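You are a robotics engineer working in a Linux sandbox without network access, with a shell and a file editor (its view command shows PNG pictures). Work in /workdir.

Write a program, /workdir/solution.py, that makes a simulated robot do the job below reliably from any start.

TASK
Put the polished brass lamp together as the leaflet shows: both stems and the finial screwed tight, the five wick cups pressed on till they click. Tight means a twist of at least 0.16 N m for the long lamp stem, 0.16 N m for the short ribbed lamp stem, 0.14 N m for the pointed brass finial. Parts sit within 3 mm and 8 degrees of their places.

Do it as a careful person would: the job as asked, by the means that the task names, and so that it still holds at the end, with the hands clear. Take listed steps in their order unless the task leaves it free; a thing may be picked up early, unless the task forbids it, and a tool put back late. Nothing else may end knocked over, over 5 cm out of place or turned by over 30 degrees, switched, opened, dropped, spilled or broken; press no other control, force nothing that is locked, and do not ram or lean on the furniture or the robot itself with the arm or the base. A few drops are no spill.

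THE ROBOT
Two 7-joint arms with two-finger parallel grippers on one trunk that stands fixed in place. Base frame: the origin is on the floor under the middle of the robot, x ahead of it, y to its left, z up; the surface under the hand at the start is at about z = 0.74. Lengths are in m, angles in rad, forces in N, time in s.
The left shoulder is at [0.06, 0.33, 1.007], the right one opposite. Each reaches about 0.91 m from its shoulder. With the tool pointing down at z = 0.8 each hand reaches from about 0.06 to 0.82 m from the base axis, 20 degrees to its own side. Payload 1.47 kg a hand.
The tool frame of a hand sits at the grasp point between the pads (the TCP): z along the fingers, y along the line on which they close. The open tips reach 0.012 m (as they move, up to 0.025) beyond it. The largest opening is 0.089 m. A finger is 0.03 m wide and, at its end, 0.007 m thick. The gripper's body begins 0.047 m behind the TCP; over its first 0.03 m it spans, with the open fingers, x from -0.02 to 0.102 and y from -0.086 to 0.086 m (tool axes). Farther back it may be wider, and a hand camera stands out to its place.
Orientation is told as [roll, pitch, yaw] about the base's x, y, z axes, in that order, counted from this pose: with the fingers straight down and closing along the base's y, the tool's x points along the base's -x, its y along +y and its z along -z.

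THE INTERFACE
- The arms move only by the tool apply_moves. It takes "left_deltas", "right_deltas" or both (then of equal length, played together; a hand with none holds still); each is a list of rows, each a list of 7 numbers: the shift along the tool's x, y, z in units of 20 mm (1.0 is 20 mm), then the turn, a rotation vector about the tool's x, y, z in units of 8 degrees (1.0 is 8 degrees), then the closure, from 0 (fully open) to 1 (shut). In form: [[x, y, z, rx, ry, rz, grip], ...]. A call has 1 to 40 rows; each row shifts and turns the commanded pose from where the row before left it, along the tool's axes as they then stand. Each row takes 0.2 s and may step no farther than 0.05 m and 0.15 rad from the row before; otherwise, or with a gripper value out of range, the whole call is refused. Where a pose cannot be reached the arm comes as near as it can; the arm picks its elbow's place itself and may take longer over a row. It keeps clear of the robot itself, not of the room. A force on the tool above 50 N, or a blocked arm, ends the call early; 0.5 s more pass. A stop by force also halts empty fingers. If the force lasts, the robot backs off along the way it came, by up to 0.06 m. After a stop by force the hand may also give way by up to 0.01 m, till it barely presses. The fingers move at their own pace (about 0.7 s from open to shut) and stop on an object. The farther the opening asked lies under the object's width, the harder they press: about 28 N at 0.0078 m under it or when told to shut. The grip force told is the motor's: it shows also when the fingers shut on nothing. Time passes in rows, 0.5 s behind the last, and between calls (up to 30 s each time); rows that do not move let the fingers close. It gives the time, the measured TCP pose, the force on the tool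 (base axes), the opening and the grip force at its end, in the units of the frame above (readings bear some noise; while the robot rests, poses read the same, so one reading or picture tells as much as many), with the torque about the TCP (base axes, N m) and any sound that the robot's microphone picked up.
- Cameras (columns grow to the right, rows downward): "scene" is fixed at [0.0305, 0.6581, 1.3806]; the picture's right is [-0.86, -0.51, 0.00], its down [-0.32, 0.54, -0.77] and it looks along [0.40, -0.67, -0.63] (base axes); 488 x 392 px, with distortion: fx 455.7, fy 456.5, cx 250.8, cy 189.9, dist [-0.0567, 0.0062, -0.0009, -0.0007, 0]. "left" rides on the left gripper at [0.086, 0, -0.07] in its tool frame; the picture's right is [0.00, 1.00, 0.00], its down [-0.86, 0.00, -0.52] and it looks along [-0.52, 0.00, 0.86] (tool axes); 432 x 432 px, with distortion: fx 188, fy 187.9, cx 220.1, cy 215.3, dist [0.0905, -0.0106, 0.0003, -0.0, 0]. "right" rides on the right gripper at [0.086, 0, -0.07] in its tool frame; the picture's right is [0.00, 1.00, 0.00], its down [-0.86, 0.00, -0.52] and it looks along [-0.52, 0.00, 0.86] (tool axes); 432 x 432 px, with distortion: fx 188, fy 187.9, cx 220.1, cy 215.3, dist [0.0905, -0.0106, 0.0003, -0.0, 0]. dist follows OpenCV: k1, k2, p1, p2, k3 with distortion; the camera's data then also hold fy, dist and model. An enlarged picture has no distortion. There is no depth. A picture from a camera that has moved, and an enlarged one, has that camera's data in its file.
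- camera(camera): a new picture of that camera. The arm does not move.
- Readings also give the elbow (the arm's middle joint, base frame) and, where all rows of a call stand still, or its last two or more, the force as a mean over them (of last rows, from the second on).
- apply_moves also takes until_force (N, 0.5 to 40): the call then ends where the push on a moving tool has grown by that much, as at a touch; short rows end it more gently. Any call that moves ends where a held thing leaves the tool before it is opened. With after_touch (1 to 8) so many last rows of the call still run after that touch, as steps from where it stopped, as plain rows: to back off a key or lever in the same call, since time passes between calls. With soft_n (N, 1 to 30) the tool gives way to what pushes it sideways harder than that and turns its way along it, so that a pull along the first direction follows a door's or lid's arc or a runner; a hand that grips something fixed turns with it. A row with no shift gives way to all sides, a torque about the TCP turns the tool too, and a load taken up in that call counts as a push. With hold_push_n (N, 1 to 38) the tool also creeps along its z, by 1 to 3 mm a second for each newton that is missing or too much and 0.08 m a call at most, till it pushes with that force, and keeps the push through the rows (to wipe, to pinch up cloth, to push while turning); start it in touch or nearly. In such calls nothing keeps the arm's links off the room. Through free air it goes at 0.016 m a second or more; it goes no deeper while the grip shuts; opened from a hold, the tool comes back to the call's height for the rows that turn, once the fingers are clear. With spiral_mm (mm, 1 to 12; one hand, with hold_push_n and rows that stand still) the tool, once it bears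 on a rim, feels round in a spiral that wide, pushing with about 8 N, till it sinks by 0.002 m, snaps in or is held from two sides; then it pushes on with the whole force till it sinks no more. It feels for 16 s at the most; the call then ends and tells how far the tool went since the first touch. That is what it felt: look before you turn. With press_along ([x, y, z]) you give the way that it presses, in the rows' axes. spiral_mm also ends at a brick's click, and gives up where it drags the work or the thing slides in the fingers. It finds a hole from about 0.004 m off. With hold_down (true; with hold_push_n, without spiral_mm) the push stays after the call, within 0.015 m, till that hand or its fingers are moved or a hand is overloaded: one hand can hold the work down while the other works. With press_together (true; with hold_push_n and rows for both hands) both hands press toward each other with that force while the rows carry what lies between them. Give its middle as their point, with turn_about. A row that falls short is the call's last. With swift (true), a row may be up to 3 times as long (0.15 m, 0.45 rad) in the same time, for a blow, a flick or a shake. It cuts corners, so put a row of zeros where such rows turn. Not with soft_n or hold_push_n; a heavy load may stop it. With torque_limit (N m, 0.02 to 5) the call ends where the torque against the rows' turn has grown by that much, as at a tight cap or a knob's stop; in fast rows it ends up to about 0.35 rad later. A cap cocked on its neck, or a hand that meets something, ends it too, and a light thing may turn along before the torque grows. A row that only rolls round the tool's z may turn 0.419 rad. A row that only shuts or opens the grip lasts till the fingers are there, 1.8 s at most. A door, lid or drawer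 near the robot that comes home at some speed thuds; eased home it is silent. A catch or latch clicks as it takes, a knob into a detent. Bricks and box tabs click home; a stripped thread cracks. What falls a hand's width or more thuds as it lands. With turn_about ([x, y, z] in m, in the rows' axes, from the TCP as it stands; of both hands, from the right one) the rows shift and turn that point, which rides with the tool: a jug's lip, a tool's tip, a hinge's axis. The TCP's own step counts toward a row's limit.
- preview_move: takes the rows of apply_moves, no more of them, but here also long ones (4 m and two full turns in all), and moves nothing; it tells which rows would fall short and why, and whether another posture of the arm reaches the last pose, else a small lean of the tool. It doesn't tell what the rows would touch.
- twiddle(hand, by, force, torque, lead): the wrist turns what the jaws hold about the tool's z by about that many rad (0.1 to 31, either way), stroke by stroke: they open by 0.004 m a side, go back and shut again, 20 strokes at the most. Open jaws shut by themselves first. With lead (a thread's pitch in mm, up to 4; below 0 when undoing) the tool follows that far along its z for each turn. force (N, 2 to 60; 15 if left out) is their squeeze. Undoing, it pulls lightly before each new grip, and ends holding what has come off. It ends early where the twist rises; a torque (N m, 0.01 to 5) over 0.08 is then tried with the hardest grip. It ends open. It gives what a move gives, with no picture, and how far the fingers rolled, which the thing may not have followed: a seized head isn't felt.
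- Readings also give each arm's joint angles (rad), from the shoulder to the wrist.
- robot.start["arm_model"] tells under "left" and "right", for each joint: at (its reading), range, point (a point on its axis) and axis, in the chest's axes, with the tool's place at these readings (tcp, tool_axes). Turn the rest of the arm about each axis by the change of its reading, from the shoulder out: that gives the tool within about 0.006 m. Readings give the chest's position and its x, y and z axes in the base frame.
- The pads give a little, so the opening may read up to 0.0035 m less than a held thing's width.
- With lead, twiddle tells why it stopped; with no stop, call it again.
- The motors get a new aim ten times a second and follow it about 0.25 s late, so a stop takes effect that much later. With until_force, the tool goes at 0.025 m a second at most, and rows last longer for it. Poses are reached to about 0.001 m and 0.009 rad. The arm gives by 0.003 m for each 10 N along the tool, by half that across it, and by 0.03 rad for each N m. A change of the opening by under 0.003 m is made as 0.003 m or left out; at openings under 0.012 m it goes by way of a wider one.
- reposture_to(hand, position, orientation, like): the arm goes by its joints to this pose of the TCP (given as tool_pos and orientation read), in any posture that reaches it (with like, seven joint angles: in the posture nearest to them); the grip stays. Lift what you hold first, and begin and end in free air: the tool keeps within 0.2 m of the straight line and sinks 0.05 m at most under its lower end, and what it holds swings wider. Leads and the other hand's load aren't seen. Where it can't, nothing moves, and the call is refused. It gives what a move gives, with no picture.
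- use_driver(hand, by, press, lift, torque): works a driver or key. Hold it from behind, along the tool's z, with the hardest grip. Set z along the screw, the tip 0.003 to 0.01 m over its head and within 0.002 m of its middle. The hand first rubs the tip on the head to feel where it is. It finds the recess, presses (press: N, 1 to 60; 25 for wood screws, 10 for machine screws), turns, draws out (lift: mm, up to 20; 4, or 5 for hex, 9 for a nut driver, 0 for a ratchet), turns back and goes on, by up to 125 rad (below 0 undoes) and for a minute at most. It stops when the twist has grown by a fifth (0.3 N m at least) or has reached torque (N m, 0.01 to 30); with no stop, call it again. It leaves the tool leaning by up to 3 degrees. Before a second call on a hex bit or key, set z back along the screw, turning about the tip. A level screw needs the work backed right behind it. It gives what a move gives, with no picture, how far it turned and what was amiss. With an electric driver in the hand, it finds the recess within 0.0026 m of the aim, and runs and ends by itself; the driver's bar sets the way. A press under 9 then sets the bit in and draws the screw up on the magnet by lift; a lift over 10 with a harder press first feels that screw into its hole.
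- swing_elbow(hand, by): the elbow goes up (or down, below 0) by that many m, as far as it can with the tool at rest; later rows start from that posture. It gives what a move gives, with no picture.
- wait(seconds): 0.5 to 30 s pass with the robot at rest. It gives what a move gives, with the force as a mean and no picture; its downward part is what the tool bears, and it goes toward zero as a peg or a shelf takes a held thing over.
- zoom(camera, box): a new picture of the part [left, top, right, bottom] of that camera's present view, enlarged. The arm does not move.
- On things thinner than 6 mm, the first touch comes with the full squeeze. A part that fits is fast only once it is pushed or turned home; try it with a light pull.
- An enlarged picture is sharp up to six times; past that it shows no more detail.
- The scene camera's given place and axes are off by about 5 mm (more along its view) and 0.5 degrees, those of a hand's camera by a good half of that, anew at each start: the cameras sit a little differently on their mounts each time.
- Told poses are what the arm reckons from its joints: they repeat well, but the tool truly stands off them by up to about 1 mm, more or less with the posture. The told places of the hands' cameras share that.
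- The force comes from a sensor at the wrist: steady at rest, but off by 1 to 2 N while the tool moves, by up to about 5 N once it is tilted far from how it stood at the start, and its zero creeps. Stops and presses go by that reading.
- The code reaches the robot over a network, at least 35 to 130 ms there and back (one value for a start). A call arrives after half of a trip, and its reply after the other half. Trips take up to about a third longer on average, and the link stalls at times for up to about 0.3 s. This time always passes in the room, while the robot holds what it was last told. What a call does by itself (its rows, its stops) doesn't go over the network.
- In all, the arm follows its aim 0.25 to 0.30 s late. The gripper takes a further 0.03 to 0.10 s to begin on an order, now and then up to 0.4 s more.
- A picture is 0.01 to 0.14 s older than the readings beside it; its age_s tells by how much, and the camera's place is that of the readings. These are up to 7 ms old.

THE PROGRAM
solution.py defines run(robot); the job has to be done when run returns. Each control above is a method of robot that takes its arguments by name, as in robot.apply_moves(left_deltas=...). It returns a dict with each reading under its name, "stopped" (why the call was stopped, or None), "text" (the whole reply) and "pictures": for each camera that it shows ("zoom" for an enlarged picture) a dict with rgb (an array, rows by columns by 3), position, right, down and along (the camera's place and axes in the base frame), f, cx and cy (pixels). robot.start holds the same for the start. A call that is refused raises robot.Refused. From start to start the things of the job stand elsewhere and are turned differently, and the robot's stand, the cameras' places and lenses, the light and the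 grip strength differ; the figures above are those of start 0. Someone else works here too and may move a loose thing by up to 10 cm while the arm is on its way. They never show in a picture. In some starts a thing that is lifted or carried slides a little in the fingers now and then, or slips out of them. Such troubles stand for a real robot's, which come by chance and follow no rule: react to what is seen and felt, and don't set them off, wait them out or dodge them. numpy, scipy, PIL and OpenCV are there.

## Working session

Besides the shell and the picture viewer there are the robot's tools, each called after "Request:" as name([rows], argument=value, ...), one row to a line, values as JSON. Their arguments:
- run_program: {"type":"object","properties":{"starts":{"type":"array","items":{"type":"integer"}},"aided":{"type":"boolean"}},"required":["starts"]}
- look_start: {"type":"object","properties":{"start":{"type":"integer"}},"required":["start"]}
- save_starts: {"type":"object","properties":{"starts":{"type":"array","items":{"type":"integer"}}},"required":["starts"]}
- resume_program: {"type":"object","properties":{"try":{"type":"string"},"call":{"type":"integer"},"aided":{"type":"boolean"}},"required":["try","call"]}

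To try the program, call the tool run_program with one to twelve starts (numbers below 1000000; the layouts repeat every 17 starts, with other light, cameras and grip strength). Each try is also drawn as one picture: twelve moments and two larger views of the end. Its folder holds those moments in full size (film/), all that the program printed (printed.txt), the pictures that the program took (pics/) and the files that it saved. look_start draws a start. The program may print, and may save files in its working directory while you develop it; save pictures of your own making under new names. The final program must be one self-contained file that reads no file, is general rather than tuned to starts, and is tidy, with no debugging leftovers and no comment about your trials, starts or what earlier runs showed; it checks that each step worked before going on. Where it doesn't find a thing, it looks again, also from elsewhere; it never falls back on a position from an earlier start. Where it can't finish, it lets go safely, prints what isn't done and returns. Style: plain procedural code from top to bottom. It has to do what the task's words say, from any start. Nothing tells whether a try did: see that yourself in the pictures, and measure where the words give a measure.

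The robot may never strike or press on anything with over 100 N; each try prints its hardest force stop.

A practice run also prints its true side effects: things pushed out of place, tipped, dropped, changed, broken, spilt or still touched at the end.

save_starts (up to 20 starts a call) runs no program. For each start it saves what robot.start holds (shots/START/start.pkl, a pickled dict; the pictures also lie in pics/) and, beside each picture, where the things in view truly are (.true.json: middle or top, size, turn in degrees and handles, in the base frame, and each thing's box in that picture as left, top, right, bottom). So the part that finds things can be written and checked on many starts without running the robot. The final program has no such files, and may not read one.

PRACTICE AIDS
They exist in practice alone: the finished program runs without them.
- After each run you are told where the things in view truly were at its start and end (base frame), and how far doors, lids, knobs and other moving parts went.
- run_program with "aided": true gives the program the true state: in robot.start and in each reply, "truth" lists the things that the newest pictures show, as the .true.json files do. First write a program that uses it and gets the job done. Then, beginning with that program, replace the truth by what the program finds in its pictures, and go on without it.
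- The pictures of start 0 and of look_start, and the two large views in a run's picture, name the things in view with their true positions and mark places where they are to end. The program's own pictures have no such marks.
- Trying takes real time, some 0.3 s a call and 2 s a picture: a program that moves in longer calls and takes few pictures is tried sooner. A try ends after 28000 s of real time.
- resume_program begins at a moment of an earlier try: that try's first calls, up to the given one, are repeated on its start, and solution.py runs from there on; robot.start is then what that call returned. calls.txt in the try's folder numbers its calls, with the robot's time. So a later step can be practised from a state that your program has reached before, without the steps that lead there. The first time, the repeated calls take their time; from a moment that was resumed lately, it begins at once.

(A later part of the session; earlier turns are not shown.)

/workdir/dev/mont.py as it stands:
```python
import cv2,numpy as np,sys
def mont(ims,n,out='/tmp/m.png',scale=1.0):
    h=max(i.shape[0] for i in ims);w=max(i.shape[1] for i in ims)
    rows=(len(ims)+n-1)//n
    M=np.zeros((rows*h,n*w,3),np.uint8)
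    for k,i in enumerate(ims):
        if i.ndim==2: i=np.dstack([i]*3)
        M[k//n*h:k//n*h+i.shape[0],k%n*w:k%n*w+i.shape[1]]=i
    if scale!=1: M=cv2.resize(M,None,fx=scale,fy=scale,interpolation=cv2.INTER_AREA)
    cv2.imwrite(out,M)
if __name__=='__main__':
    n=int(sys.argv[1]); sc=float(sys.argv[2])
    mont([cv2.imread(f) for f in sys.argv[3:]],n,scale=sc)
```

```bash
cd /workdir/dev && cat s5_look.py s6_work.py
```

```text
# ---------------------------------------------------------------- looking

# Places of the left hand from which to survey the table: x, y, z, yaw, lean. The right hand mirrors them.
STATIONS = [(0.32, 0.31, 1.04, 0.5, 0.0), (0.31, 0.09, 1.04, 0.0, 0.0), (0.54, 0.12, 1.05, 0.2, 0.0),
            (0.47, 0.14, 1.04, np.pi, 0.0), (0.5, 0.32, 1.05, -np.pi / 2, -0.3)]


def zoom(hand, box):
    return state.robot.zoom(camera=hand, box=[float(edge) for edge in box])["pictures"]["zoom"]


def panorama(hand):
    """A sharp, wide view of all that the hand's camera sees beside the fingers."""
    size = state.robot.start["pictures"][hand]["rgb"].shape[1] / 3
    tiles = [zoom(hand, np.array([i, j, i + 1, j + 1]) * size) for j in range(2) for i in range(3)]
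    picture = stitch(tiles, 560.0)
    if hand not in state.cast:
        state.cast[hand] = colour_cast(picture["rgb"])
    return make_view(hand, picture, opening_of(hand))


def close_up(hand, thing, margin):
    """An enlarged view of a thing and a margin around it."""
    camera = state.robot.start["pictures"][hand]
    p, R = pose_of(hand)
    seen = ((corners_of(thing) - p) @ R - CAMERA_PLACE) @ CAMERA_AXES.T
    flat = seen[:, :2] / np.maximum(seen[:, 2:], 0.02)
    flat *= 1 + camera["dist"][0] * np.minimum((flat ** 2).sum(1), 2)[:, None]
    pixels, size = flat * camera["f"] + [camera["cx"], camera["cy"]], camera["rgb"].shape[1]
    half = np.clip(np.ptp(pixels, axis=0).max() / 2 + margin * camera["f"] / seen[:, 2].mean(), size / 12, size / 2)
    centre = np.clip((pixels.min(0) + pixels.max(0)) / 2, half, size - half)
    view = make_view(hand, zoom(hand, [*(centre - half), *(centre + half)]), opening_of(hand))
    if state.held[hand] and thing.kind != state.held[hand].kind:
        load = cover(view, [in_world(hand, state.held[hand])], 0.008)
        view.hidden |= load
        view.label[load] = UNKNOWN
    return view


def in_world(hand, held):
    p, R = pose_of(hand)
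    return copy_of(held, p=p + R @ held.p, R=R @ held.R)


def in_tool(pose, thing):
    return copy_of(thing, p=(thing.p - pose[0]) @ pose[1], R=pose[1].T @ thing.R)


def absence(thing, views):
    """The share of a thing's silhouette that shows background."""
    bare, whole = 0, 0
    for view in views:
        mask, corner = draw(view, thing)[:2]
        label = window(view.label, mask, corner)[mask > 0]
        bare, whole = bare + (label == BACKGROUND).sum(), whole + (~window(view.hidden, mask, corner)[mask > 0]).sum()
    return bare / whole if whole > 50 else 0.0


def survey_views(hand):
    take_turn(hand)
    for x, y, z, yaw, lean in STATIONS:
        goals = [(np.array([x, SIDE[hand] * y, z + more]), tool_frame(SIDE[hand] * (yaw + aside), lean))
                 for more in (0, 0.06) for aside in (0, 0.4, -0.4)]
        if travel(hand, goals) is not None:
            pause(hand, 1)
            yield panorama(hand)


def views_around(hand, place, height, count):
    """Wide views of a place from several sides."""
    take_turn(hand)
    views, yaw = [], split_frame(pose_of(hand)[1])[0]
    way = -np.sign(reading(hand, "joint angles")[6]) or 1
    for k in range(count):
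        goals = [(np.append(place[:2], state.table_height + height + more) - back * heading(angle), tool_frame(angle))
                 for more, back in ((0, 0.02), (0.07, 0.05), (0, 0.13), (0.16, 0.02))
                 for angle in yaw + way * k * 2 * np.pi / max(count, 3) + np.array([0, 0.5, -0.5])]
        if travel(hand, goals) is not None:
            pause(hand, 1)
            views.append(panorama(hand))
    return views


def still_needed():
    mounted = [part.kind for part in state.mounted]
    return {kind: count - mounted.count(kind) for kind, count in COUNTS.items() if count > mounted.count(kind)}


def missing():
    loose = [thing.kind for thing in state.loose] + [held.kind for held in state.held.values() if held]
    return [kind for kind, count in still_needed().items() if loose.count(kind) < count]


def keep_best(things):
    """No more parts of a kind than there can be; the earlier ones in the list are preferred."""
    return [thing for kind, count in still_needed().items() for thing in [t for t in things if t.kind == kind][:count]]


def first_survey():
    """Finds the ground and the parts, and on the way how the cameras sit on their mounts."""
    views = [view for hand in HANDS for view in survey_views(hand)]
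    map_ground(views)
    plain = find_things(views, [], ["foot", "dish", "bowl", "cup", "bead"], 0.003)
    plain = [thing for thing in plain if thing.level and thing.match > 0.7]
    if len(plain) < 2:
        raise Stuck("the parts were not found")
    calibrate(plain, views)
    map_ground(views)
    things = sorted(find_things(views, [], list(COUNTS), 0.001), key=lambda thing: -thing.match)
    state.loose = keep_best(things)
    middle = np.mean([thing.p for thing in state.loose], axis=0)
    for hand in HANDS[::-1]:
        views += views_around(hand, np.array([middle[0], middle[1] + SIDE[hand] * 0.08]), 0.18, 3)
    for _ in range(2):
        state.loose = [settle_level(fit(thing, views, FREE, 0.0015, 0.004), views, 0.0015) for thing in state.loose]
        calibrate([thing for thing in state.loose if thing.match > 0.7], views)
    state.loose = [settle_level(fit(thing, views, FREE, reach=0.003), views, 0.0006) for thing in state.loose]
    state.loose = [thing for thing in state.loose if thing.match > 0.6]
    take_stock(views)


def locate_lamp(views, radius=0.0):
    """Refits the lamp as it now stands, searching within the radius if it isn't where it was."""
    lamp = state.lamp
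    kinds = [part.kind for part in state.mounted]
    count = 1 if "ring" not in kinds else 4 if kinds.count("cup") in (0, 5) else 20
    shifts = [np.array([x, y, 0]) for x in np.arange(-3, 4) * 0.035 for y in np.arange(-3, 4) * 0.035]
    for shift in sorted([shift for shift in shifts if norm(shift) <= radius], key=norm):
        best = fit(copy_of(lamp, p=lamp.p + shift), views, [0.03, 0.03] + LEVEL[2:], 0.0003, 0.02 if radius else 0.006)
        if best.match < 0.8 and absence(best, views) < 0.2:
            turned = [copy_of(best, R=rot(UP * k * FIFTH / 4) @ best.R) for k in range(count)]
            best = max([best] + [fit(guess, views, LEVEL, 0.0003, 0.01) for guess in turned], key=lambda t: t.seen)
        best = fit(best, views, LEVEL, 0.0003, 0.002)
        note('lamp', (best.p - lamp.p) * 1e3, 'yaw', yaw_of(best) - yaw_of(lamp), 'match', best.match, 'seen', best.seen, 'abs', absence(best, views))
        if best.match > 0.55 and best.seen > 0.1 and absence(best, views) < 0.08:
            state.lamp = copy_of(best, p=np.append(best.p[:2], lamp.p[2]), R=rot(UP * yaw_of(best)), sightings=[])
            return True
    return False


def take_stock(views):
    """Brings the list of loose parts up to date with what the views show."""
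    if state.lamp and absence(state.lamp, views) > 0.1:
        locate_lamp(views, 0.13)
    kept = [thing for thing in state.loose if absence(thing, views) < 0.2]
    found = find_things(views, kept + [state.lamp] * bool(state.lamp), list(still_needed()), 0.001)
    seen = [thing for thing in kept if any(in_sight(view, middle_of(thing)) for view in views)]
    unseen = [thing for thing in kept if all(thing is not other for other in seen)]
    state.loose = [copy_of(thing, sightings=[]) for thing in keep_best(seen + found + unseen)]
    for foot in [thing for thing in state.loose if thing.kind == "foot" and thing.level]:
        state.loose = [thing for thing in state.loose if thing is not foot]
        state.lamp, state.mounted = foot, [new_thing("foot", np.zeros(3), np.eye(3))]
    note('stock', [(t.kind, middle_of(t), round(np.degrees(tilt_of(t))), t.level, t.match) for t in (found if len(kept) < 14 else state.loose)], 'missing', missing())


def nearest_hand(place):
    return "left" if place[1] > 0 else "right"


def search(place):
    """Looks again around the place and, if something is still missing, all over the table."""
    if place is not None:
        hand = nearest_hand(place) if abs(place[1]) > 0.1 or all(state.parked.values()) else \
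            HANDS[state.parked["left"]]
        views = views_around(hand, place, 0.24, 2)
        if views:
            take_stock(views)
    for hand in sorted(HANDS, key=lambda hand: state.parked[hand]):
        if missing():
            views = list(survey_views(hand))
            if views:
                take_stock(views)


# ---------------------------------------------------------------- picking and setting down

# For a grip from above: the height of the finger tips over the part's base, and its width there.
TOP_GRIP = {"dish": (0.006, 0.024), "bead": (0.003, 0.0315), "long": (0.062, 0.028), "ring": (0.012, 0.025),
            "short": (0.017, 0.028), "cup": (0.012, 0.035), "bowl": (0.009, 0.024), "finial": (0.014, 0.027)}
WAIST_WIDTH = {"long": 0.0295, "short": 0.028, "finial": 0.027, "cup": 0.035, "bead": 0.0315}
BACK_OFF = 0.09
LAMP_ZONE = 0.165


def is_upright(thing):
    return tilt_of(thing) < (0.45 if thing.kind in ("dish", "bowl", "ring") else 0.3)


def grasp_pose(thing, grasp):
    """The tool pose of a grasp: slanted from the part's axis towards a side, with the camera towards its top."""
    axis = thing.R[:, 2]
    side = grasp.side - (grasp.side @ axis) * axis
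    side /= norm(side)
    z = -axis * np.cos(grasp.slant) - side * np.sin(grasp.slant)
    x = (axis * np.sin(grasp.slant) - side * np.cos(grasp.slant)) * grasp.flip
    contact = thing.p + grasp.height * axis
    return contact - grasp.aside * x - (tip_reach(grasp.width) - grasp.depth) * z, np.column_stack([x, np.cross(z, x), z])


def top_grasps(thing):
    height, width = TOP_GRIP[thing.kind]
    return [Record(side=heading(yaw), slant=0.0, flip=1, height=height, depth=0.0, aside=0.0, width=width, cost=0.0)
            for yaw in np.arange(24) * np.pi / 12]


def side_grasps(thing):
    """Grasps of a part's waist that are slanted from its axis. Deep grips cost the least."""
    kind, tilt = thing.kind, tilt_of(thing)
    if kind not in WAIST:
        return []
    if is_upright(thing):
        ways_in = [(heading(yaw), slant, 1) for yaw in np.arange(12) * np.pi / 6 for slant in (0.4, 0.8)]
    else:
        side = UP if tilt < 2.9 else heading(0)
        ways_in = [(side, tilt - lean, 1) for lean in (0.6, 0.52, 0.44, 0.35, 0.26, 0.13, 0.0, -0.3, -0.6)]
        ways_in += [(side, tilt - lean, -1) for lean in (0.0, -0.3, 0.3, 0.6)]
    return [Record(side=side, slant=slant, flip=flip, height=WAIST[kind], depth=depth, aside=aside,
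                   width=WAIST_WIDTH[kind], cost=(0.012 - depth) * 250 + abs(aside) * 60)
            for side, slant, flip in ways_in for depth in (0.012, 0.01, 0.0085, 0.007)
            for aside in (0.0, 0.003, 0.006, -0.004)]


def clear_grasps(thing, grasps):
    """Those grasps for which there is room, each with its pose and opening, the best first."""
    tree, skins, clear, taken = obstacles(thing), {}, [], {}
    for grasp in sorted(grasps, key=lambda grasp: grasp.cost):
        way = (*grasp.side, grasp.slant, grasp.flip)
        if taken.get(way, 0) >= 3:
            continue
        grasp.pose = grasp_pose(thing, grasp)
        for spare, fine in ((0.014, 0.0), (0.008, 1.0)):
            grasp.opening = grasp.width + spare
            for width in (grasp.opening, grasp.width):
                if width not in skins:
                    skins[width] = gripper_skin(width)
            room = room_at(grasp.pose, skins[grasp.width], tree)
            for back in (0.0, 0.012, 0.025, 0.045, 0.07):
                if room > 0.0025:
                    room = min(room, room_at(backed_off(grasp.pose, back), skins[grasp.opening], tree))
            if room > 0.0025:
                grasp.cost += fine + 300 * max(0.012 - room, 0)
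                clear.append(grasp)
                taken[way] = taken.get(way, 0) + 1
                break
    return sorted(clear, key=lambda grasp: grasp.cost)


def plan_pick(hand, thing, grasp, tree):
    """The joint angles after the part is lifted, or None if the hand can't get there."""
    above = backed_off(grasp.pose, BACK_OFF)
    if not within_reach(hand, grasp.pose):
        return None
    found = route(hand, reading(hand, "joint angles"), pose_of(hand), above, gripper_skin(grasp.opening), tree)
    if found and follows(hand, found[1], line(above, grasp.pose)[1:], tree) is not None:
        return found[1]
    return None


def look_closely(hand, thing):
    """Refits a part from close by, and makes sure that nothing has been put beside it."""
    view = close_up(hand, thing, 0.045)
    spread = [0.008, 0.008, 0.0007, 0.1, 0.1, 0.2]
    again = fit(thing, [view], LEVEL if thing.level else spread, 0.0002)
    again = fit(again, [view], LEVEL if thing.level else spread, 0.0002, 0.002)
    note('close', thing.kind, (middle_of(again) - middle_of(thing)) * 1e3, 'axis', again.R[:, 2] - thing.R[:, 2], 'match', again.match, again.seen, 'abs', absence(again, [view]))
    others = [other for other in state.loose if other is not thing]
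    if again.match < 0.6 or again.seen < 0.025 or absence(again, [view]) > 0.12:
        state.loose = others
        raise Retry(f"the {thing.kind} is not where it was", thing.p)
    state.loose = others + [again]
    strange = (view.label == BRASS) & ~cover(view, state.loose + [state.lamp], 0.005)
    strange = overhead(view, strange, state.table_height + 0.02) & state.table
    if cv2.distanceTransform(strange, cv2.DIST_L2, 5).max() * MAP_CELL > 0.008 and not state.warned:
        state.warned = True
        raise Retry(f"something new lies beside the {thing.kind}", thing.p)
    state.warned = False
    return again


def pick(hand, thing, grasp):
    note('PICK', hand, thing.kind, middle_of(thing), 'tilt', tilt_of(thing), {k: v for k, v in vars(grasp).items() if k != 'pose'})
    set_opening(hand, grasp.opening)
    if travel(hand, [backed_off(grasp.pose, BACK_OFF)]) is None:
        state.refused.append(grasp.pose)
        raise Retry(f"the {thing.kind} can't be reached that way")
    pause(hand, 1)
    thing = look_closely(hand, thing)
    pose = grasp_pose(thing, grasp)
    if room_at(pose, gripper_skin(grasp.opening), obstacles(thing), -0.001) < 0.001:
        raise Retry(f"there is no room for that grip on the {thing.kind}")
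    if not previewed(hand, preview_poses(hand, [], [pose])):
        state.refused.append(grasp.pose)
        raise Retry(f"the {thing.kind} can't be reached that way")
    clear = max((corners_of(thing) - pose[0]) @ -pose[1][:, 2]) + 0.03
    near = backed_off(pose, min(clear, 0.045))
    glide(hand, near)
    settle(hand, near, 0.0007)
    touched = glide(hand, pose, until_force=6)
    short_by = (pose[0] - pose_of(hand)[0]) @ pose[1][:, 2]
    if touched and short_by > 0.003:
        glide(hand, backed_off(pose, BACK_OFF))
        raise Retry(f"the fingers met something above the {thing.kind}", thing.p)
    if not touched:
        settle(hand, pose)
    set_opening(hand, 0)
    pause(hand, 1)
    state.loose = [other for other in state.loose if other is not thing]
    note('gripped', opening_of(hand), 'touched', touched, (pose_of(hand)[0] - pose[0]) @ pose[1] * 1e3, reading(hand, 'wrist_force'))
    if abs(opening_of(hand) + 0.001 - grasp.width) > 0.004:
        set_opening(hand, grasp.opening)
        glide(hand, backed_off(pose, BACK_OFF))
        raise Retry(f"the fingers missed the {thing.kind}", thing.p)
    held = in_tool(pose_of(hand), thing)
    held.p[1] -= (held.p + grasp.height * held.R[:, 2])[1]
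    held.width, held.grasp = opening_of(hand), grasp
    state.held[hand] = held
    glide(hand, backed_off(pose, 0.02), step=0.007)
    glide(hand, backed_off(pose, BACK_OFF), step=0.02)


def look_at_load(hand):
    """Measures how the part now sits between the fingers."""
    held, pose = state.held[hand], pose_of(hand)
    view = close_up(hand, in_world(hand, held), 0.012)
    if state.lamp:
        view.label[cover(view, [state.lamp], 0.003) & (view.label == BACKGROUND)] = UNKNOWN
    best = None
    for slid, spread in ((0.0, [0.002, 0.0005, 0.001, 0.01, 0.03, 0.1]), (0.004, [0.004, 0.0005, 0.004, 0.02, 0.2, 0.2])):
        guess = in_world(hand, held)
        guess.p = guess.p - slid * UP
        again = fit(fit(guess, [view], spread, 0.0002, 0.005, pose[1]), [view], spread, 0.0002, 0.002, pose[1])
        note('load', held.kind, (in_tool(pose, again).p - held.p) * 1e3, 'axis', in_tool(pose, again).R[:, 2] - held.R[:, 2], 'match', again.match, again.seen, again.sightings[0].growth * 1e3)
        if best is None or again.seen > 1.15 * best.seen:
            best = again
    if best.match > 0.5 and best.seen > 0.02:
        state.held[hand] = in_tool(pose, copy_of(best, sightings=[]))
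    return state.held[hand]


def pose_for(held, p, R):
    """The tool pose that brings a held part to this pose."""
    frame = R @ held.R.T
    return p - frame @ held.p, frame


def standing_frame(held, yaw):
    """The part's frame when it stands upright and the tool is turned to this yaw."""
    axis = held.R[:, 2] * [1, 0, 1]
    frame = tool_frame(yaw, np.arctan2(axis[0], -axis[2]))
    normal = np.cross(frame @ held.R[:, 2], UP)
    return rot(normal) @ frame @ held.R


def resting_frames(held, upright, was):
    """Frames in which a held part can be set down: upright, or else as it rested before."""
    if upright:
        return [standing_frame(held, yaw) for yaw in np.arange(16) * np.pi / 8]
    if tilt_of(was) > 2.4:
        was = copy_of(was, R=rot(np.cross(was.R[:, 2], UP) / max(np.sin(tilt_of(was)), 0.01) * 0.0) @ was.R)
    return [rot(UP * yaw) @ was.R for yaw in np.arange(16) * np.pi / 8]


def reaches_lamp(hand, kind):
    top = state.lamp.p + UP * (SEATS[kind] + TOP_GRIP[kind][0] + 0.05)
    return within_reach(hand, (top, FINGERS_DOWN))


def free_spots(thing, upright):
    """Flat places clear of the lamp, the edges and other parts, from which the thing can be taken to the lamp."""
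    radius = np.hypot(*thing.shape.points[:, :2].T).max() if upright else thing.shape.middle[2]
    size = int(2 * (radius + 0.01) / MAP_CELL)
    flat = ndimage.maximum_filter(state.floor, size) == ndimage.minimum_filter(state.floor, size)
    inside = ndimage.distance_transform_edt(np.pad(state.table, 1))[1:-1, 1:-1] * MAP_CELL
    spots = cell_points(0.0)
    spots[..., 2] = state.floor
    chosen = (flat & (inside > radius + 0.045) & (ndimage.maximum_filter(state.bank, 90) == 0))[::12, ::12]
    spots = spots[::12, ::12][chosen]
    gap = obstacles(thing).query(spots + 0.012 * UP)[0] - radius
    hands = [hand for hand in HANDS if reaches_lamp(hand, thing.kind)] or HANDS
    costs = []
    for spot, room in zip(spots, gap):
        far = norm((spot - state.lamp.p)[:2])
        easy = any(SIDE[hand] * spot[1] > -0.08 and within_reach(hand, (spot + 0.24 * UP, FINGERS_DOWN)) for hand in hands)
        if room > 0.035 and far > LAMP_ZONE + 0.015 + max(radius - 0.02, 0) and spot[0] > 0.24 and easy:
            costs.append((norm(spot - thing.p) + 0.7 * far + 3 * max(0.06 - room, 0), tuple(spot)))
    return [np.array(spot) for _, spot in sorted(costs)]


def resting_pose(held, spot, R):
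    corners = held.shape.points @ R.T
    middle = R @ held.shape.middle
    return pose_for(held, spot - middle * [1, 1, 0] - corners[:, 2].min() * UP, R)


def plan_set_down(hand, joints, start, held, frames, spots, tree):
    """A spot and a frame in which the hand can set the part down and draw back, or None."""
    loaded, opened, tries = gripper_skin(held.width, held), gripper_skin(held.width + 0.012), 0
    shoulder = state.arms[hand].points[0]
    for spot in spots[:70]:
        poses = [(resting_pose(held, spot, R), R) for R in frames]
        outward = (spot - shoulder) / norm(spot - shoulder)
        poses.sort(key=lambda pair: norm(rotvec(pair[0][1].T @ start[1])) * 0.1 + abs(pair[0][1][:, 2] @ outward - 0.6))
        for pose, R in poses:
            if not within_reach(hand, pose) or SIDE[hand] * spot[1] < -0.2:
                continue
            rise = 0.03 if held.kind in WAIST else 0.04
            if any(room_at(at, opened, tree, 0.0005, 0.01) < 0.01 for at in (pose, backed_off(pose, 0.035), backed_off(pose, 0.07))):
                continue
            tries += 1
            if tries > 25:
                return None
            found = route(hand, joints, start, raised(pose, rise), loaded, tree, low=True)
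            then = line(raised(pose, rise), pose)[1:] + line(pose, backed_off(pose, 0.07))[1:]
            if found and follows(hand, found[1], then, tree) is not None:
                yield Record(spot=spot, R=R, legs=found[0], pose=pose)


def set_down(hand, upright, was, spots):
    held = look_at_load(hand)
    plans = plan_set_down(hand, reading(hand, "joint angles"), pose_of(hand), held, resting_frames(held, upright, was),
                          spots, obstacles())
    plan = next((plan for plan in plans
                 if previewed(hand, preview_poses(hand, plan.legs, [plan.pose, backed_off(plan.pose, 0.07)]))), None)
    if plan is None:
        return False
    note('SET DOWN', plan.spot, split_frame(plan.pose[1]))
    go(hand, plan.legs)
    pause(hand, 1)
    held = look_at_load(hand)
    R = standing_frame(held, split_frame(plan.pose[1])[0]) if upright else plan.R
    pose = resting_pose(held, plan.spot, R)
    settle(hand, raised(pose, 0.012), 0.002)
    touched = glide(hand, raised(pose, -0.008), until_force=3)
    note('down', touched, (pose_of(hand)[0] - pose[0]) * 1e3, reading(hand, 'wrist_force'), reading(hand, 'joint angles'))
    thing = in_world(hand, held)
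    if upright:
        thing = copy_of(new_thing(held.kind, np.append(thing.p[:2], plan.spot[2]), rot(UP * yaw_of(thing))), level=True)
    state.loose.append(thing)
    let_go(hand, 0.07)
    return True


def let_go(hand, back):
    width, state.held[hand] = opening_of(hand), None
    set_opening(hand, width + 0.013)
    pose = pose_of(hand)
    glide(hand, backed_off(pose, 0.02), step=0.01)
    glide(hand, backed_off(pose, back))


def hands_for(thing):
    return sorted(HANDS, key=lambda hand: -SIDE[hand] * thing.p[1] + 0.08 * state.parked[hand])


def not_refused(grasps):
    return [grasp for grasp in grasps if not any(
        norm(grasp.pose[0] - p) < 0.01 and norm(rotvec(grasp.pose[1].T @ R)) < 0.3 for p, R in state.refused)]


def shift(thing):
    """Moves a part to a free spot and stands it up there, or, failing that, lays it down there as it lay."""
    tree, others = obstacles(), obstacles(thing)
    grasps = not_refused(clear_grasps(thing, side_grasps(thing) + (top_grasps(thing) if is_upright(thing) else [])))
    for upright in (True, False):
        spots = free_spots(thing, upright)
        suited = [grasp for grasp in grasps if not upright or (grasp.flip > 0 and grasp.slant < 1.35)]
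        suited.sort(key=lambda grasp: grasp.cost + (2 * grasp.slant if upright else abs(grasp.slant - tilt_of(thing))))
        for grasp in suited[:24]:
            held = copy_of(in_tool(grasp.pose, thing), width=grasp.width)
            frames = resting_frames(held, upright, thing)
            if not spots or room_at(resting_pose(held, spots[0], frames[0]), gripper_skin(held.width), cKDTree([UP])) < 0 \
                    and upright and lowest_point(held, frames[0]) < 0.0005:
                continue
            for hand in hands_for(thing):
                joints = plan_pick(hand, thing, grasp, tree)
                start = backed_off(grasp.pose, BACK_OFF)
                if joints is not None and next(plan_set_down(hand, joints, start, held, frames, spots, others), None):
                    take_turn(hand)
                    pick(hand, thing, grasp)
                    if not set_down(hand, upright, thing, spots):
                        raise Retry(f"no place was found for the {thing.kind}")
                    return True
    return False


def lowest_point(held, R):
    """How far the gripper stays above the surface on which the held part stands in this frame."""
    p, frame = resting_pose(held, np.zeros(3), R)
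    skin = gripper_skin(held.width)
    return (skin.points @ frame[2] - skin.padding).min() + p[2]
```

```bash
cd /workdir/dev && cat s7_lamp.py dev_tail.py; cat vt.py; ls /workdir/runs | tail -30
```

```text
# ---------------------------------------------------------------- putting parts on the lamp

STEPS = ["dish", "bead", "long", "ring", "bead", "short", "cup", "cup", "cup", "cup", "cup", "bowl", "finial"]
# The height of the highest seat of each kind above the base of the foot.
SEATS = {"dish": 0.046, "bead": 0.18, "long": 0.086, "ring": 0.156, "short": 0.2, "cup": 0.172, "bowl": 0.244,
         "finial": 0.266}
SCREWED = ("long", "short", "finial")
PITCH = 0.0015
TWIST = 0.24


def open_seats(kind):
    """Where a part of this kind goes next, in the lamp's axes, and how far the stud or peg stands above that."""
    if kind == "cup":
        pegs = [PEG_RADIUS * heading(k * FIFTH) + SEATS["cup"] * UP for k in range(5)]
        return [peg for peg in pegs if all(norm(peg - part.p) > 0.01 for part in state.mounted)], 0.008
    seat = SEATS[kind] if kind != "bead" or any(part.kind == "ring" for part in state.mounted) else 0.066
    return [seat * UP], max(corners_of(part)[:, 2].max() for part in state.mounted) - seat


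def mounting_poses(held, near_yaw):
    """Pairs of a seat and the tool pose that holds the part just above its stud or peg, the handiest first."""
    seats, stud = open_seats(held.kind)
    frames = [standing_frame(held, yaw) for yaw in near_yaw + np.arange(24) * np.pi / 12]
    if held.kind == "bowl":
        frames = [state.lamp.R @ rot(UP * (k + 0.5) * FIFTH) for k in range(5)]
    options = []
    for seat in seats:
        for R in frames:
            pose = pose_for(held, state.lamp.p + state.lamp.R @ seat + stud * UP, R)
            cost = 0.2 * abs(wrap(split_frame(pose[1])[0] - near_yaw))
            if held.kind == "cup":
                cost += 3 * (1 - pose[1][:, 0] @ state.lamp.R @ seat / PEG_RADIUS)
            if held.kind == "ring":
                cost += 2 * abs(wrap(np.arctan2(R[1, 0], R[0, 0]) - np.pi, FIFTH))
            options.append((cost, seat, pose))
    return [option[1:] for option in sorted(options, key=lambda option: option[0])]


def plan_mount(hand, joints, start, held, tree):
    """Ways to carry the part to a seat on the lamp."""
    loaded, opened = gripper_skin(held.width, held), gripper_skin(held.width + 0.012)
    stud, tries = open_seats(held.kind)[1], 0
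    for seat, pose in mounting_poses(held, split_frame(start[1])[0]):
        seated = raised(pose, -stud)
        if held.kind == "cup" and min(room_at(at, opened, tree) for at in (seated, raised(pose, 0.02))) < 0.008:
            continue
        for hover in (0.04, 0.015):
            if not within_reach(hand, raised(pose, hover)):
                continue
            tries += 1
            if tries > 30:
                return
            found = route(hand, joints, start, raised(pose, hover), loaded, tree, low=True)
            if found and follows(hand, found[1], line(raised(pose, hover), seated)[1:], tree) is not None:
                yield Record(seat=seat, legs=found[0], seated=seated)
                break


def fetch(kind):
    """Takes a part of this kind from above with a hand that can bring it to the lamp; tells which hand."""
    for _ in range(4):
        things = [thing for thing in state.loose if thing.kind == kind]
        if not things:
            raise Retry(f"the {kind} is missing")
        things.sort(key=lambda thing: norm(thing.p - state.lamp.p))
        tree = obstacles()
        for thing in [thing for thing in things if is_upright(thing)]:
            grasps, others = not_refused(clear_grasps(thing, top_grasps(thing))), obstacles(thing)
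            for hand in hands_for(thing):
                yaw = split_frame(pose_of(hand)[1])[0]
                grasps.sort(key=lambda grasp: grasp.cost + 0.2 * abs(wrap(split_frame(grasp.pose[1])[0] - yaw)))
                failures = 0
                for grasp in grasps:
                    joints = plan_pick(hand, thing, grasp, tree)
                    if joints is None or abs(joints[6]) > TURNING_LIMIT:
                        continue
                    held = copy_of(in_tool(grasp.pose, thing), width=grasp.width)
                    if next(plan_mount(hand, joints, backed_off(grasp.pose, BACK_OFF), held, others), None):
                        take_turn(hand)
                        pick(hand, thing, grasp)
                        return hand
                    failures += 1
                    if failures > 2:
                        break
        if not any(shift(thing) for thing in things):
            raise Retry(f"no grip on the {kind} was found", things[0].p)
    raise Retry(f"the {kind} could not be brought within reach")


def roll(hand, angle, step, lead=0.0, **options):
    """Turns the tool about its own z, following a thread of this lead."""
    count = int(abs(angle) / step) + 1
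    row = [0, 0, lead * angle / (2 * np.pi) / count / 0.02, 0, 0, angle / count / np.radians(8), state.closure[hand]]
    before = reading(hand, "joint angles")[6]
    stopped = drive(hand, [[float(value) for value in row]] * count, **options)
    return stopped, before - reading(hand, "joint angles")[6]


def wind_back(hand):
    roll(hand, reading(hand, "joint angles")[6] - TURNING_LIMIT, 0.41)


def aim_at_seat(hand, seat):
    """Looks at the part and the lamp; tells the tool pose in which the part sits on the seat."""
    pause(hand, 1)
    held = look_at_load(hand)
    if not locate_lamp([close_up(hand, state.lamp, 0.012)]):
        view = panorama(hand)
        view.hidden |= cover(view, [in_world(hand, held)], 0.008)
        view.label[view.hidden] = UNKNOWN
        if not locate_lamp([view], 0.13):
            raise Retry("the lamp is not where it was", state.lamp.p)
        return None
    R = standing_frame(held, split_frame(pose_of(hand)[1])[0])
    if held.kind == "bowl":
        R = rot(UP * wrap(yaw_of(state.lamp) + FIFTH / 2 - np.arctan2(R[1, 0], R[0, 0]), FIFTH)) @ R
    if norm(held.R[:, 2] + UP) < 0.025:
        R = tool_frame(split_frame(R @ held.R.T)[0]) @ held.R
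    return pose_for(held, state.lamp.p + state.lamp.R @ seat, R)


def height_over(hand, seated):
    return pose_of(hand)[0][2] - seated[0][2]


def lower_onto(hand, seated, stud, enough):
    """Lowers the part over the stud until it touches down; feels for the hole if it lands on the stud's end."""
    above = raised(seated, stud + 0.004)
    glide(hand, above, step=0.015)
    settle(hand, above)
    glide(hand, raised(seated, -0.006), until_force=5)
    note('lowered', height_over(hand, seated) * 1e3, 'of', stud * 1e3, (pose_of(hand)[0] - seated[0])[:2] * 1e3, reading(hand, 'wrist_force'))
    if height_over(hand, seated) > enough:
        pause(hand, 2, hold_push_n=9, spiral_mm=5)
        note('spiral', height_over(hand, seated) * 1e3, (pose_of(hand)[0] - seated[0])[:2] * 1e3, state.reading['text'][-300:])
        glide(hand, (np.append(pose_of(hand)[0][:2], seated[0][2] - 0.006), seated[1]), until_force=5)
        note('lowered again', height_over(hand, seated) * 1e3)
    return height_over(hand, seated) <= enough


def twist_on(hand):
    pause(hand, 3)
    return float(reading(hand, "ft_torque")[2])


def screw_in(hand, seated):
    """Turns a part that sits in the start of its thread until it is tight. Tells whether the thread caught."""
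    held, centre = state.held[hand], state.lamp.p
    p, R = pose_of(hand)
    angle = reading(hand, "joint angles")[6] + TURNING_LIMIT - 0.1
    pivot = in_world(hand, held).p * [1, 1, 0]
    poses = [(pivot + rot(-UP * a) @ (p - pivot) - UP * (PITCH * a / (2 * np.pi) + min(a, 0.5) * 0.002), rot(-UP * a) @ R)
             for a in np.linspace(0, angle, int(angle / 0.145) + 2)]
    stopped = drive(hand, rows_along(hand, poses), torque_limit=0.12)
    pause(hand, 2)
    before, start = reading(hand, "wrist_force")[2], pose_of(hand)
    note('first stroke', angle, stopped, height_over(hand, seated) * 1e3, reading(hand, 'wrist_force'), reading(hand, 'ft_torque'))
    weight = state.free_force
    glide(hand, raised(start, 0.006), until_force=max(before - weight, 0) + 4)
    pause(hand, 2)
    note('pull', height_over(hand, seated) * 1e3, reading(hand, 'wrist_force'), 'free', weight)
    if stopped or pose_of(hand)[0][2] - start[0][2] > 0.0045:
        return False
    glide(hand, start)
    turned, seat_found = angle, False
    for stroke in range(8):
        state.held[hand] = None
        set_opening(hand, held.width + 0.009)
        upright = tool_frame(split_frame(pose_of(hand)[1])[0])
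        left = max(0.006 - PITCH * turned / (2 * np.pi), 0)
        grip = np.append(centre[:2], seated[0][2] + held.p[2] * 0 + left)
        grip[2] = state.lamp.p[2] + SEATS[held.kind] + TOP_GRIP[held.kind][0] + tip_reach(held.width) + left
        glide(hand, (grip, upright))
        wind_back(hand)
        settle(hand, (grip, tool_frame(split_frame(pose_of(hand)[1])[0])))
        zero = twist_on(hand)
        set_opening(hand, 0)
        state.held[hand] = held
        if not seat_found:
            angle = reading(hand, "joint angles")[6] + TURNING_LIMIT
            seat_found, made = roll(hand, angle, 0.41 if turned < 4.2 * np.pi else 0.2, PITCH, torque_limit=0.07)
            turned += made
            note('stroke', stroke, seat_found, turned / 2 / np.pi, reading(hand, 'wrist_force'), reading(hand, 'ft_torque'), 'zero', zero, opening_of(hand))
        while seat_found and reading(hand, "joint angles")[6] > 0.1 - TURNING_LIMIT:
            twist = twist_on(hand) - zero
            note('twist', twist, turned / 2 / np.pi, reading(hand, 'wrist_force'))
            if twist > TWIST:
                return turned > 5 * np.pi
            turned += roll(hand, np.clip((TWIST + 0.02 - twist) / 0.7, 0.05, 0.2), 0.06)[1]
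            if turned > 11 * np.pi:
                raise Stuck(f"the {held.kind} does not get tight")
    raise Stuck(f"the {held.kind} does not get tight")


def heard_click():
    return "click" in state.reading["text"].lower()


def press_on(hand, seated):
    """Presses a cup down on its peg. Tells whether it clicked."""
    here = pose_of(hand)
    glide(hand, raised(here, -0.022), until_force=36)
    note('press', height_over(hand, seated) * 1e3, reading(hand, 'wrist_force'), {k: v for k, v in state.reading.items() if 'sound' in k or 'hear' in k}, state.reading['text'][:400] if heard_click() else '')
    return heard_click()


def put_on(hand):
    """Carries the part in the hand to its seat and fixes it there."""
    kind = state.held[hand].kind
    stud = open_seats(kind)[1]
    for _ in range(5):
        plans = plan_mount(hand, reading(hand, "joint angles"), pose_of(hand), state.held[hand], obstacles())
        plan = next((plan for plan in plans if previewed(hand, preview_poses(hand, plan.legs, [plan.seated]))), None)
        if plan is None:
            raise Retry(f"no way to the lamp was found for the {kind}")
        go(hand, plan.legs)
        if kind in SCREWED:
            wind_back(hand)
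        hover = pose_of(hand)
        seated = aim_at_seat(hand, plan.seat)
        if seated is None or norm((seated[0] - hover[0])[:2]) > 0.012:
            continue
        state.free_force = reading(hand, "wrist_force")[2]
        if kind in SCREWED:
            done = lower_onto(hand, seated, stud, stud + 0.0005) and screw_in(hand, seated)
        elif kind == "cup":
            done = lower_onto(hand, seated, stud, stud - 0.001) and press_on(hand, seated)
        else:
            done = lower_onto(hand, seated, stud, stud - 0.005) and height_over(hand, seated) < 0.003
        note('PUT', kind, done)
        if done:
            part = in_tool((state.lamp.p, state.lamp.R), in_world(hand, state.held[hand]))
            add_to_lamp(kind, plan.seat, yaw_of(part))
            top = corners_of(state.lamp)[:, 2].max() if kind != "cup" else corners_of(part)[:, 2].max() + state.lamp.p[2]
            let_go(hand, top + 0.042 - pose_of(hand)[0][2])
            return
        glide(hand, raised(seated, stud + 0.012), step=0.01)
    raise Retry(f"the {kind} did not go on")


def add_to_lamp(kind, seat, yaw):
    if kind == "ring":
        state.lamp.R = rot(UP * yaw) @ state.lamp.R
    state.mounted.append(new_thing(kind, seat, rot(UP * yaw * (kind == "bowl"))))
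    shape = make_shape([piece @ part.R.T + part.p for part in state.mounted for piece in part.shape.pieces],
                       np.vstack([part.shape.skin @ part.R.T + part.p for part in state.mounted]))
    state.lamp = copy_of(state.lamp, shape=shape)


# ---------------------------------------------------------------- the job

def persist(action, attempts=8):
    """Carries out an action; after a mishap, frees the hands, looks again and tries anew."""
    trouble = None
    for _ in range(attempts):
        try:
            if trouble:
                free_hands()
                search(trouble.place)
            return action()
        except Retry as error:
            print("Trying again:", error)
            note('RETRY', str(error))
            trouble = error
    raise Stuck(str(trouble))


def free_hands():
    for hand in HANDS:
        held = state.held[hand]
        if held:
            thing = in_world(hand, held)
            upright = norm(held.R[:, 2] + UP) < 1.25
            if not set_down(hand, upright, thing, free_spots(thing, upright)):
                raise Stuck(f"no place was found to set the {held.kind} down")


def needs_shifting(thing):
    in_the_way = norm((middle_of(thing) - state.lamp.p)[:2]) < LAMP_ZONE and thing.kind in ("cup", "bowl", "finial", "short")
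    return not is_upright(thing) or in_the_way


def lay_out():
    """Stands up what lies, and clears the space round the lamp while it is still low."""
    for _ in range(16):
        things = sorted(filter(needs_shifting, state.loose), key=lambda thing: -thing.shape.middle[2] * 0 + norm(middle_of(thing) - state.lamp.p))
        if not any(shift(thing) for thing in things):
            return


def find_all():
    if missing():
        raise Retry("not all parts were found: " + ", ".join(missing()))


def mount(kind):
    hand = fetch(kind)
    put_on(hand)
    raise_elbow(hand)


def set_up(robot):
    state.robot, state.reading = robot, dict(robot.start)
    state.arms = {hand: read_arm(hand) for hand in HANDS}
    state.mount, state.cast = {hand: np.zeros(6) for hand in HANDS}, {}
    state.closure, state.held = {hand: 0.0 for hand in HANDS}, {hand: None for hand in HANDS}
    state.parked = {hand: False for hand in HANDS}
    state.shapes, state.loose, state.mounted, state.lamp = SHAPES, [], [], None
    state.refused, state.warned, state.table_height = [], False, TABLE_HEIGHT
    set_ground(np.full(MAP_SIZE, TABLE_HEIGHT), np.zeros(MAP_SIZE))


def run(robot):
    set_up(robot)
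    try:
        for hand in HANDS:
            p, R = pose_of(hand)
            glide(hand, (np.append(p[:2], max(p[2], 1.06)), R))
        persist(first_survey)
        persist(find_all, 3)
        persist(lay_out)
        for kind in STEPS:
            persist(lambda: mount(kind))
        print("The lamp is put together.")
    except Stuck as error:
        print("Not finished:", error)
    for hand in HANDS:
        park(hand)


# ---- development shim
import pickle as _pk, time as _time, traceback as _tb
np.set_printoptions(precision=3, suppress=True, linewidth=250)
_LOG = open('dev.txt', 'w')
def _fmt(a):
    if isinstance(a, (float, np.floating)): return '%.4g' % a
    if isinstance(a, np.ndarray): return '[' + ' '.join('%.4g' % round(x, 4) for x in a.ravel()) + ']'
    if isinstance(a, (list, tuple)): return '(' + ', '.join(map(_fmt, a)) + ')'
    if isinstance(a, dict): return '{' + ', '.join('%s:%s' % (k, _fmt(v)) for k, v in a.items()) + '}'
    return str(a)
def note(*a):
    print('%d/%d' % (getattr(state, 'reading', {}).get('clock', 0), _N[0]), *map(_fmt, a), file=_LOG, flush=True)
_N = [0]
class _Spy:
    def __init__(s, robot): s._r = robot; s.start = robot.start; s.Refused = robot.Refused; s._f = open('calls.pkl', 'wb'); _pk.dump(('start', {}, dict(robot.start)), s._f)
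    def __getattr__(s, name):
        def f(**kw):
            _N[0] += 1
            r = getattr(s._r, name)(**kw)
            q = dict(r)
            if q.get('pictures'): q['pictures'] = {k: {**p, 'rgb': cv2.imencode('.png', p['rgb'])[1]} for k, p in q['pictures'].items()}
            _pk.dump((name, kw, q), s._f); s._f.flush()
            snd = [v for k, v in r.items() if 'sound' in k or 'microphone' in k]
            if snd and snd[0]: note('SOUND', snd)
            return r
        return f
_run = run
def run(robot):
    t0 = _time.time()
    try: _run(_Spy(robot))
    except Exception: note(_tb.format_exc()); raise
    finally: note('END real %.0f s cpu %.0f s' % (_time.time() - t0, _time.process_time()))
import pickle,sys,time,json
import numpy as np,cv2
from mont import mont
np.set_printoptions(precision=2,suppress=True,linewidth=170)
def load(*files):
    g={}
    exec(compile(''.join(open(f).read() for f in files),'sol','exec'),g); return g
def overlay(g,view,things,rgb,shifts=None):
    im=np.ascontiguousarray(rgb[...,::-1]).copy()
    for t in things:
        sh=np.zeros(3)
        for s in getattr(t,'sightings',[]):
            if s.view is view: sh=s.shift
        P,u,n,d=g['rim_of'](view,t,sh)
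        for a in u: cv2.circle(im,tuple(np.int32(a*16)),8,(255,255,0),-1,cv2.LINE_AA,4)
    return im
NAMES={'wide drip dish':'dish','brass bead':'bead','five-armed lamp ring':'ring','five-lipped oil bowl':'bowl','long lamp stem':'long','short ribbed lamp stem':'short','small wick cup':'cup','pointed brass finial':'finial','brass lamp foot':'foot'}
def survey_views(g,k):
    state=g['state']; L=pickle.load(open(f'../runs/011_start{k}/log.pkl','rb'))
    state.mount={h:np.zeros(6) for h in g['HANDS']}; state.shapes=dict(g['SHAPES']); state.table_height=0.74
    state.cast={h:g['colour_cast']([e for e in L if e['cam']==h][0]['pic']['rgb']) for h in g['HANDS']}
    V=[]
    for tag in sorted({e['tag'] for e in L}):
        E=[e for e in L if e['tag']==tag and 'box' in e]
        pic=g['stitch']([e['pic'] for e in E],560.); v=g['make_view'](E[0]['cam'],pic,0.089); v.rgb=pic['rgb']; v.tag=tag; V.append(v)
    T={}
    for e in L:
        for t in e['truth'] or []:
            if t['name'] in NAMES: T[tuple(t['centre'])]=(NAMES[t['name']],t['tilt'])
    return V,T
def compare(g,things,T):
    s=[];used=set()
    for t in things:
        m=g['middle_of'](t); c=min(T,key=lambda c:np.linalg.norm(m-c)); used.add(c)
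        s.append('%s%s%s m%.2f %s t%d/%d'%(t.kind,'' if T[c][0]==t.kind else '!='+T[c][0],'L' if t.level else '',t.match,np.round((m-c)*1e3,1),round(np.degrees(g['tilt_of'](t))),T[c][1]))
    return s,[T[c] for c in T if c not in used]
002_start7
003_start0
004_start0
005_start17
006_start17
006_start34
006_start51
006_start68
007_start17
007_start68
008_start68
009_start68
010_start68
011_start0
011_start1
011_start2
011_start3
011_start4
011_start5
011_start6
011_start7
011_start8
```

Request:
run_program(starts=[17])

```text
start 17: the program crashed; ended at 479 s after 515 calls; force stops 0; side effects: none; picture: runs/012_start17/film.png
truly, at the start (base frame, m): wide drip dish middle [0.513, 0.258, 0.762], turned -38.0 degrees; brass bead middle [0.327, 0.107, 0.762], turned 6.0 degrees; five-armed lamp ring middle [0.299, 0.243, 0.764], turned 110.0 degrees; brass bead middle [0.368, -0.093, 0.762], turned -164.0 degrees; five-lipped oil bowl middle [0.513, -0.204, 0.763], turned 94.0 degrees; long lamp stem middle [0.423, 0.115, 0.766], turned -80.0 degrees; short ribbed lamp stem middle [0.44, -0.091, 0.766], turned -21.0 degrees; small wick cup middle [0.235, -0.302, 0.765], turned -6.0 degrees; small wick cup middle [0.492, -0.12, 0.765], turned 150.0 degrees; small wick cup middle [0.266, -0.193, 0.765], turned -99.0 degrees; small wick cup middle [0.477, -0.333, 0.755], turned -129.0 degrees; small wick cup middle [0.429, -0.185, 0.765], turned 26.0 degrees; pointed brass finial middle [0.326, -0.382, 0.754], turned 32.0 degrees; brass lamp foot middle [0.429, 0.01, 0.799], turned 90.0 degrees; red felt board middle [0.389, 0.01, 0.746], turned -90.0 degrees; brass lamp leaflet middle [0.722, -0.152, 0.873], turned -92.0 degrees
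truly, at the end (base frame, m): 
Trying again: the cup slipped out of the fingers
Trying again: the right hand found no way out
Trying again: the right hand found no way out
Trying again: the right hand found no way out
Trying again: the right hand found no way out
Trying again: the right hand found no way out
Trying again: the right hand found no way out
Trying again: the right hand found no way out
Trying again: the right hand found no way out
Not finished: the right hand found no way out
Traceback (most recent call last):
  File "solution.py", line 1740, in run
    try: _run(_Spy(robot))
         ~~~~^^^^^^^^^^^^^
  File "solution.py", line 1708, in run
    park(hand)
    ~~~~^^^^^^
  File "solution.py", line 879, in park
    raise Retry(f"the {hand} hand found no way out")
<run_path>.Retry: the right hand found no way out
```

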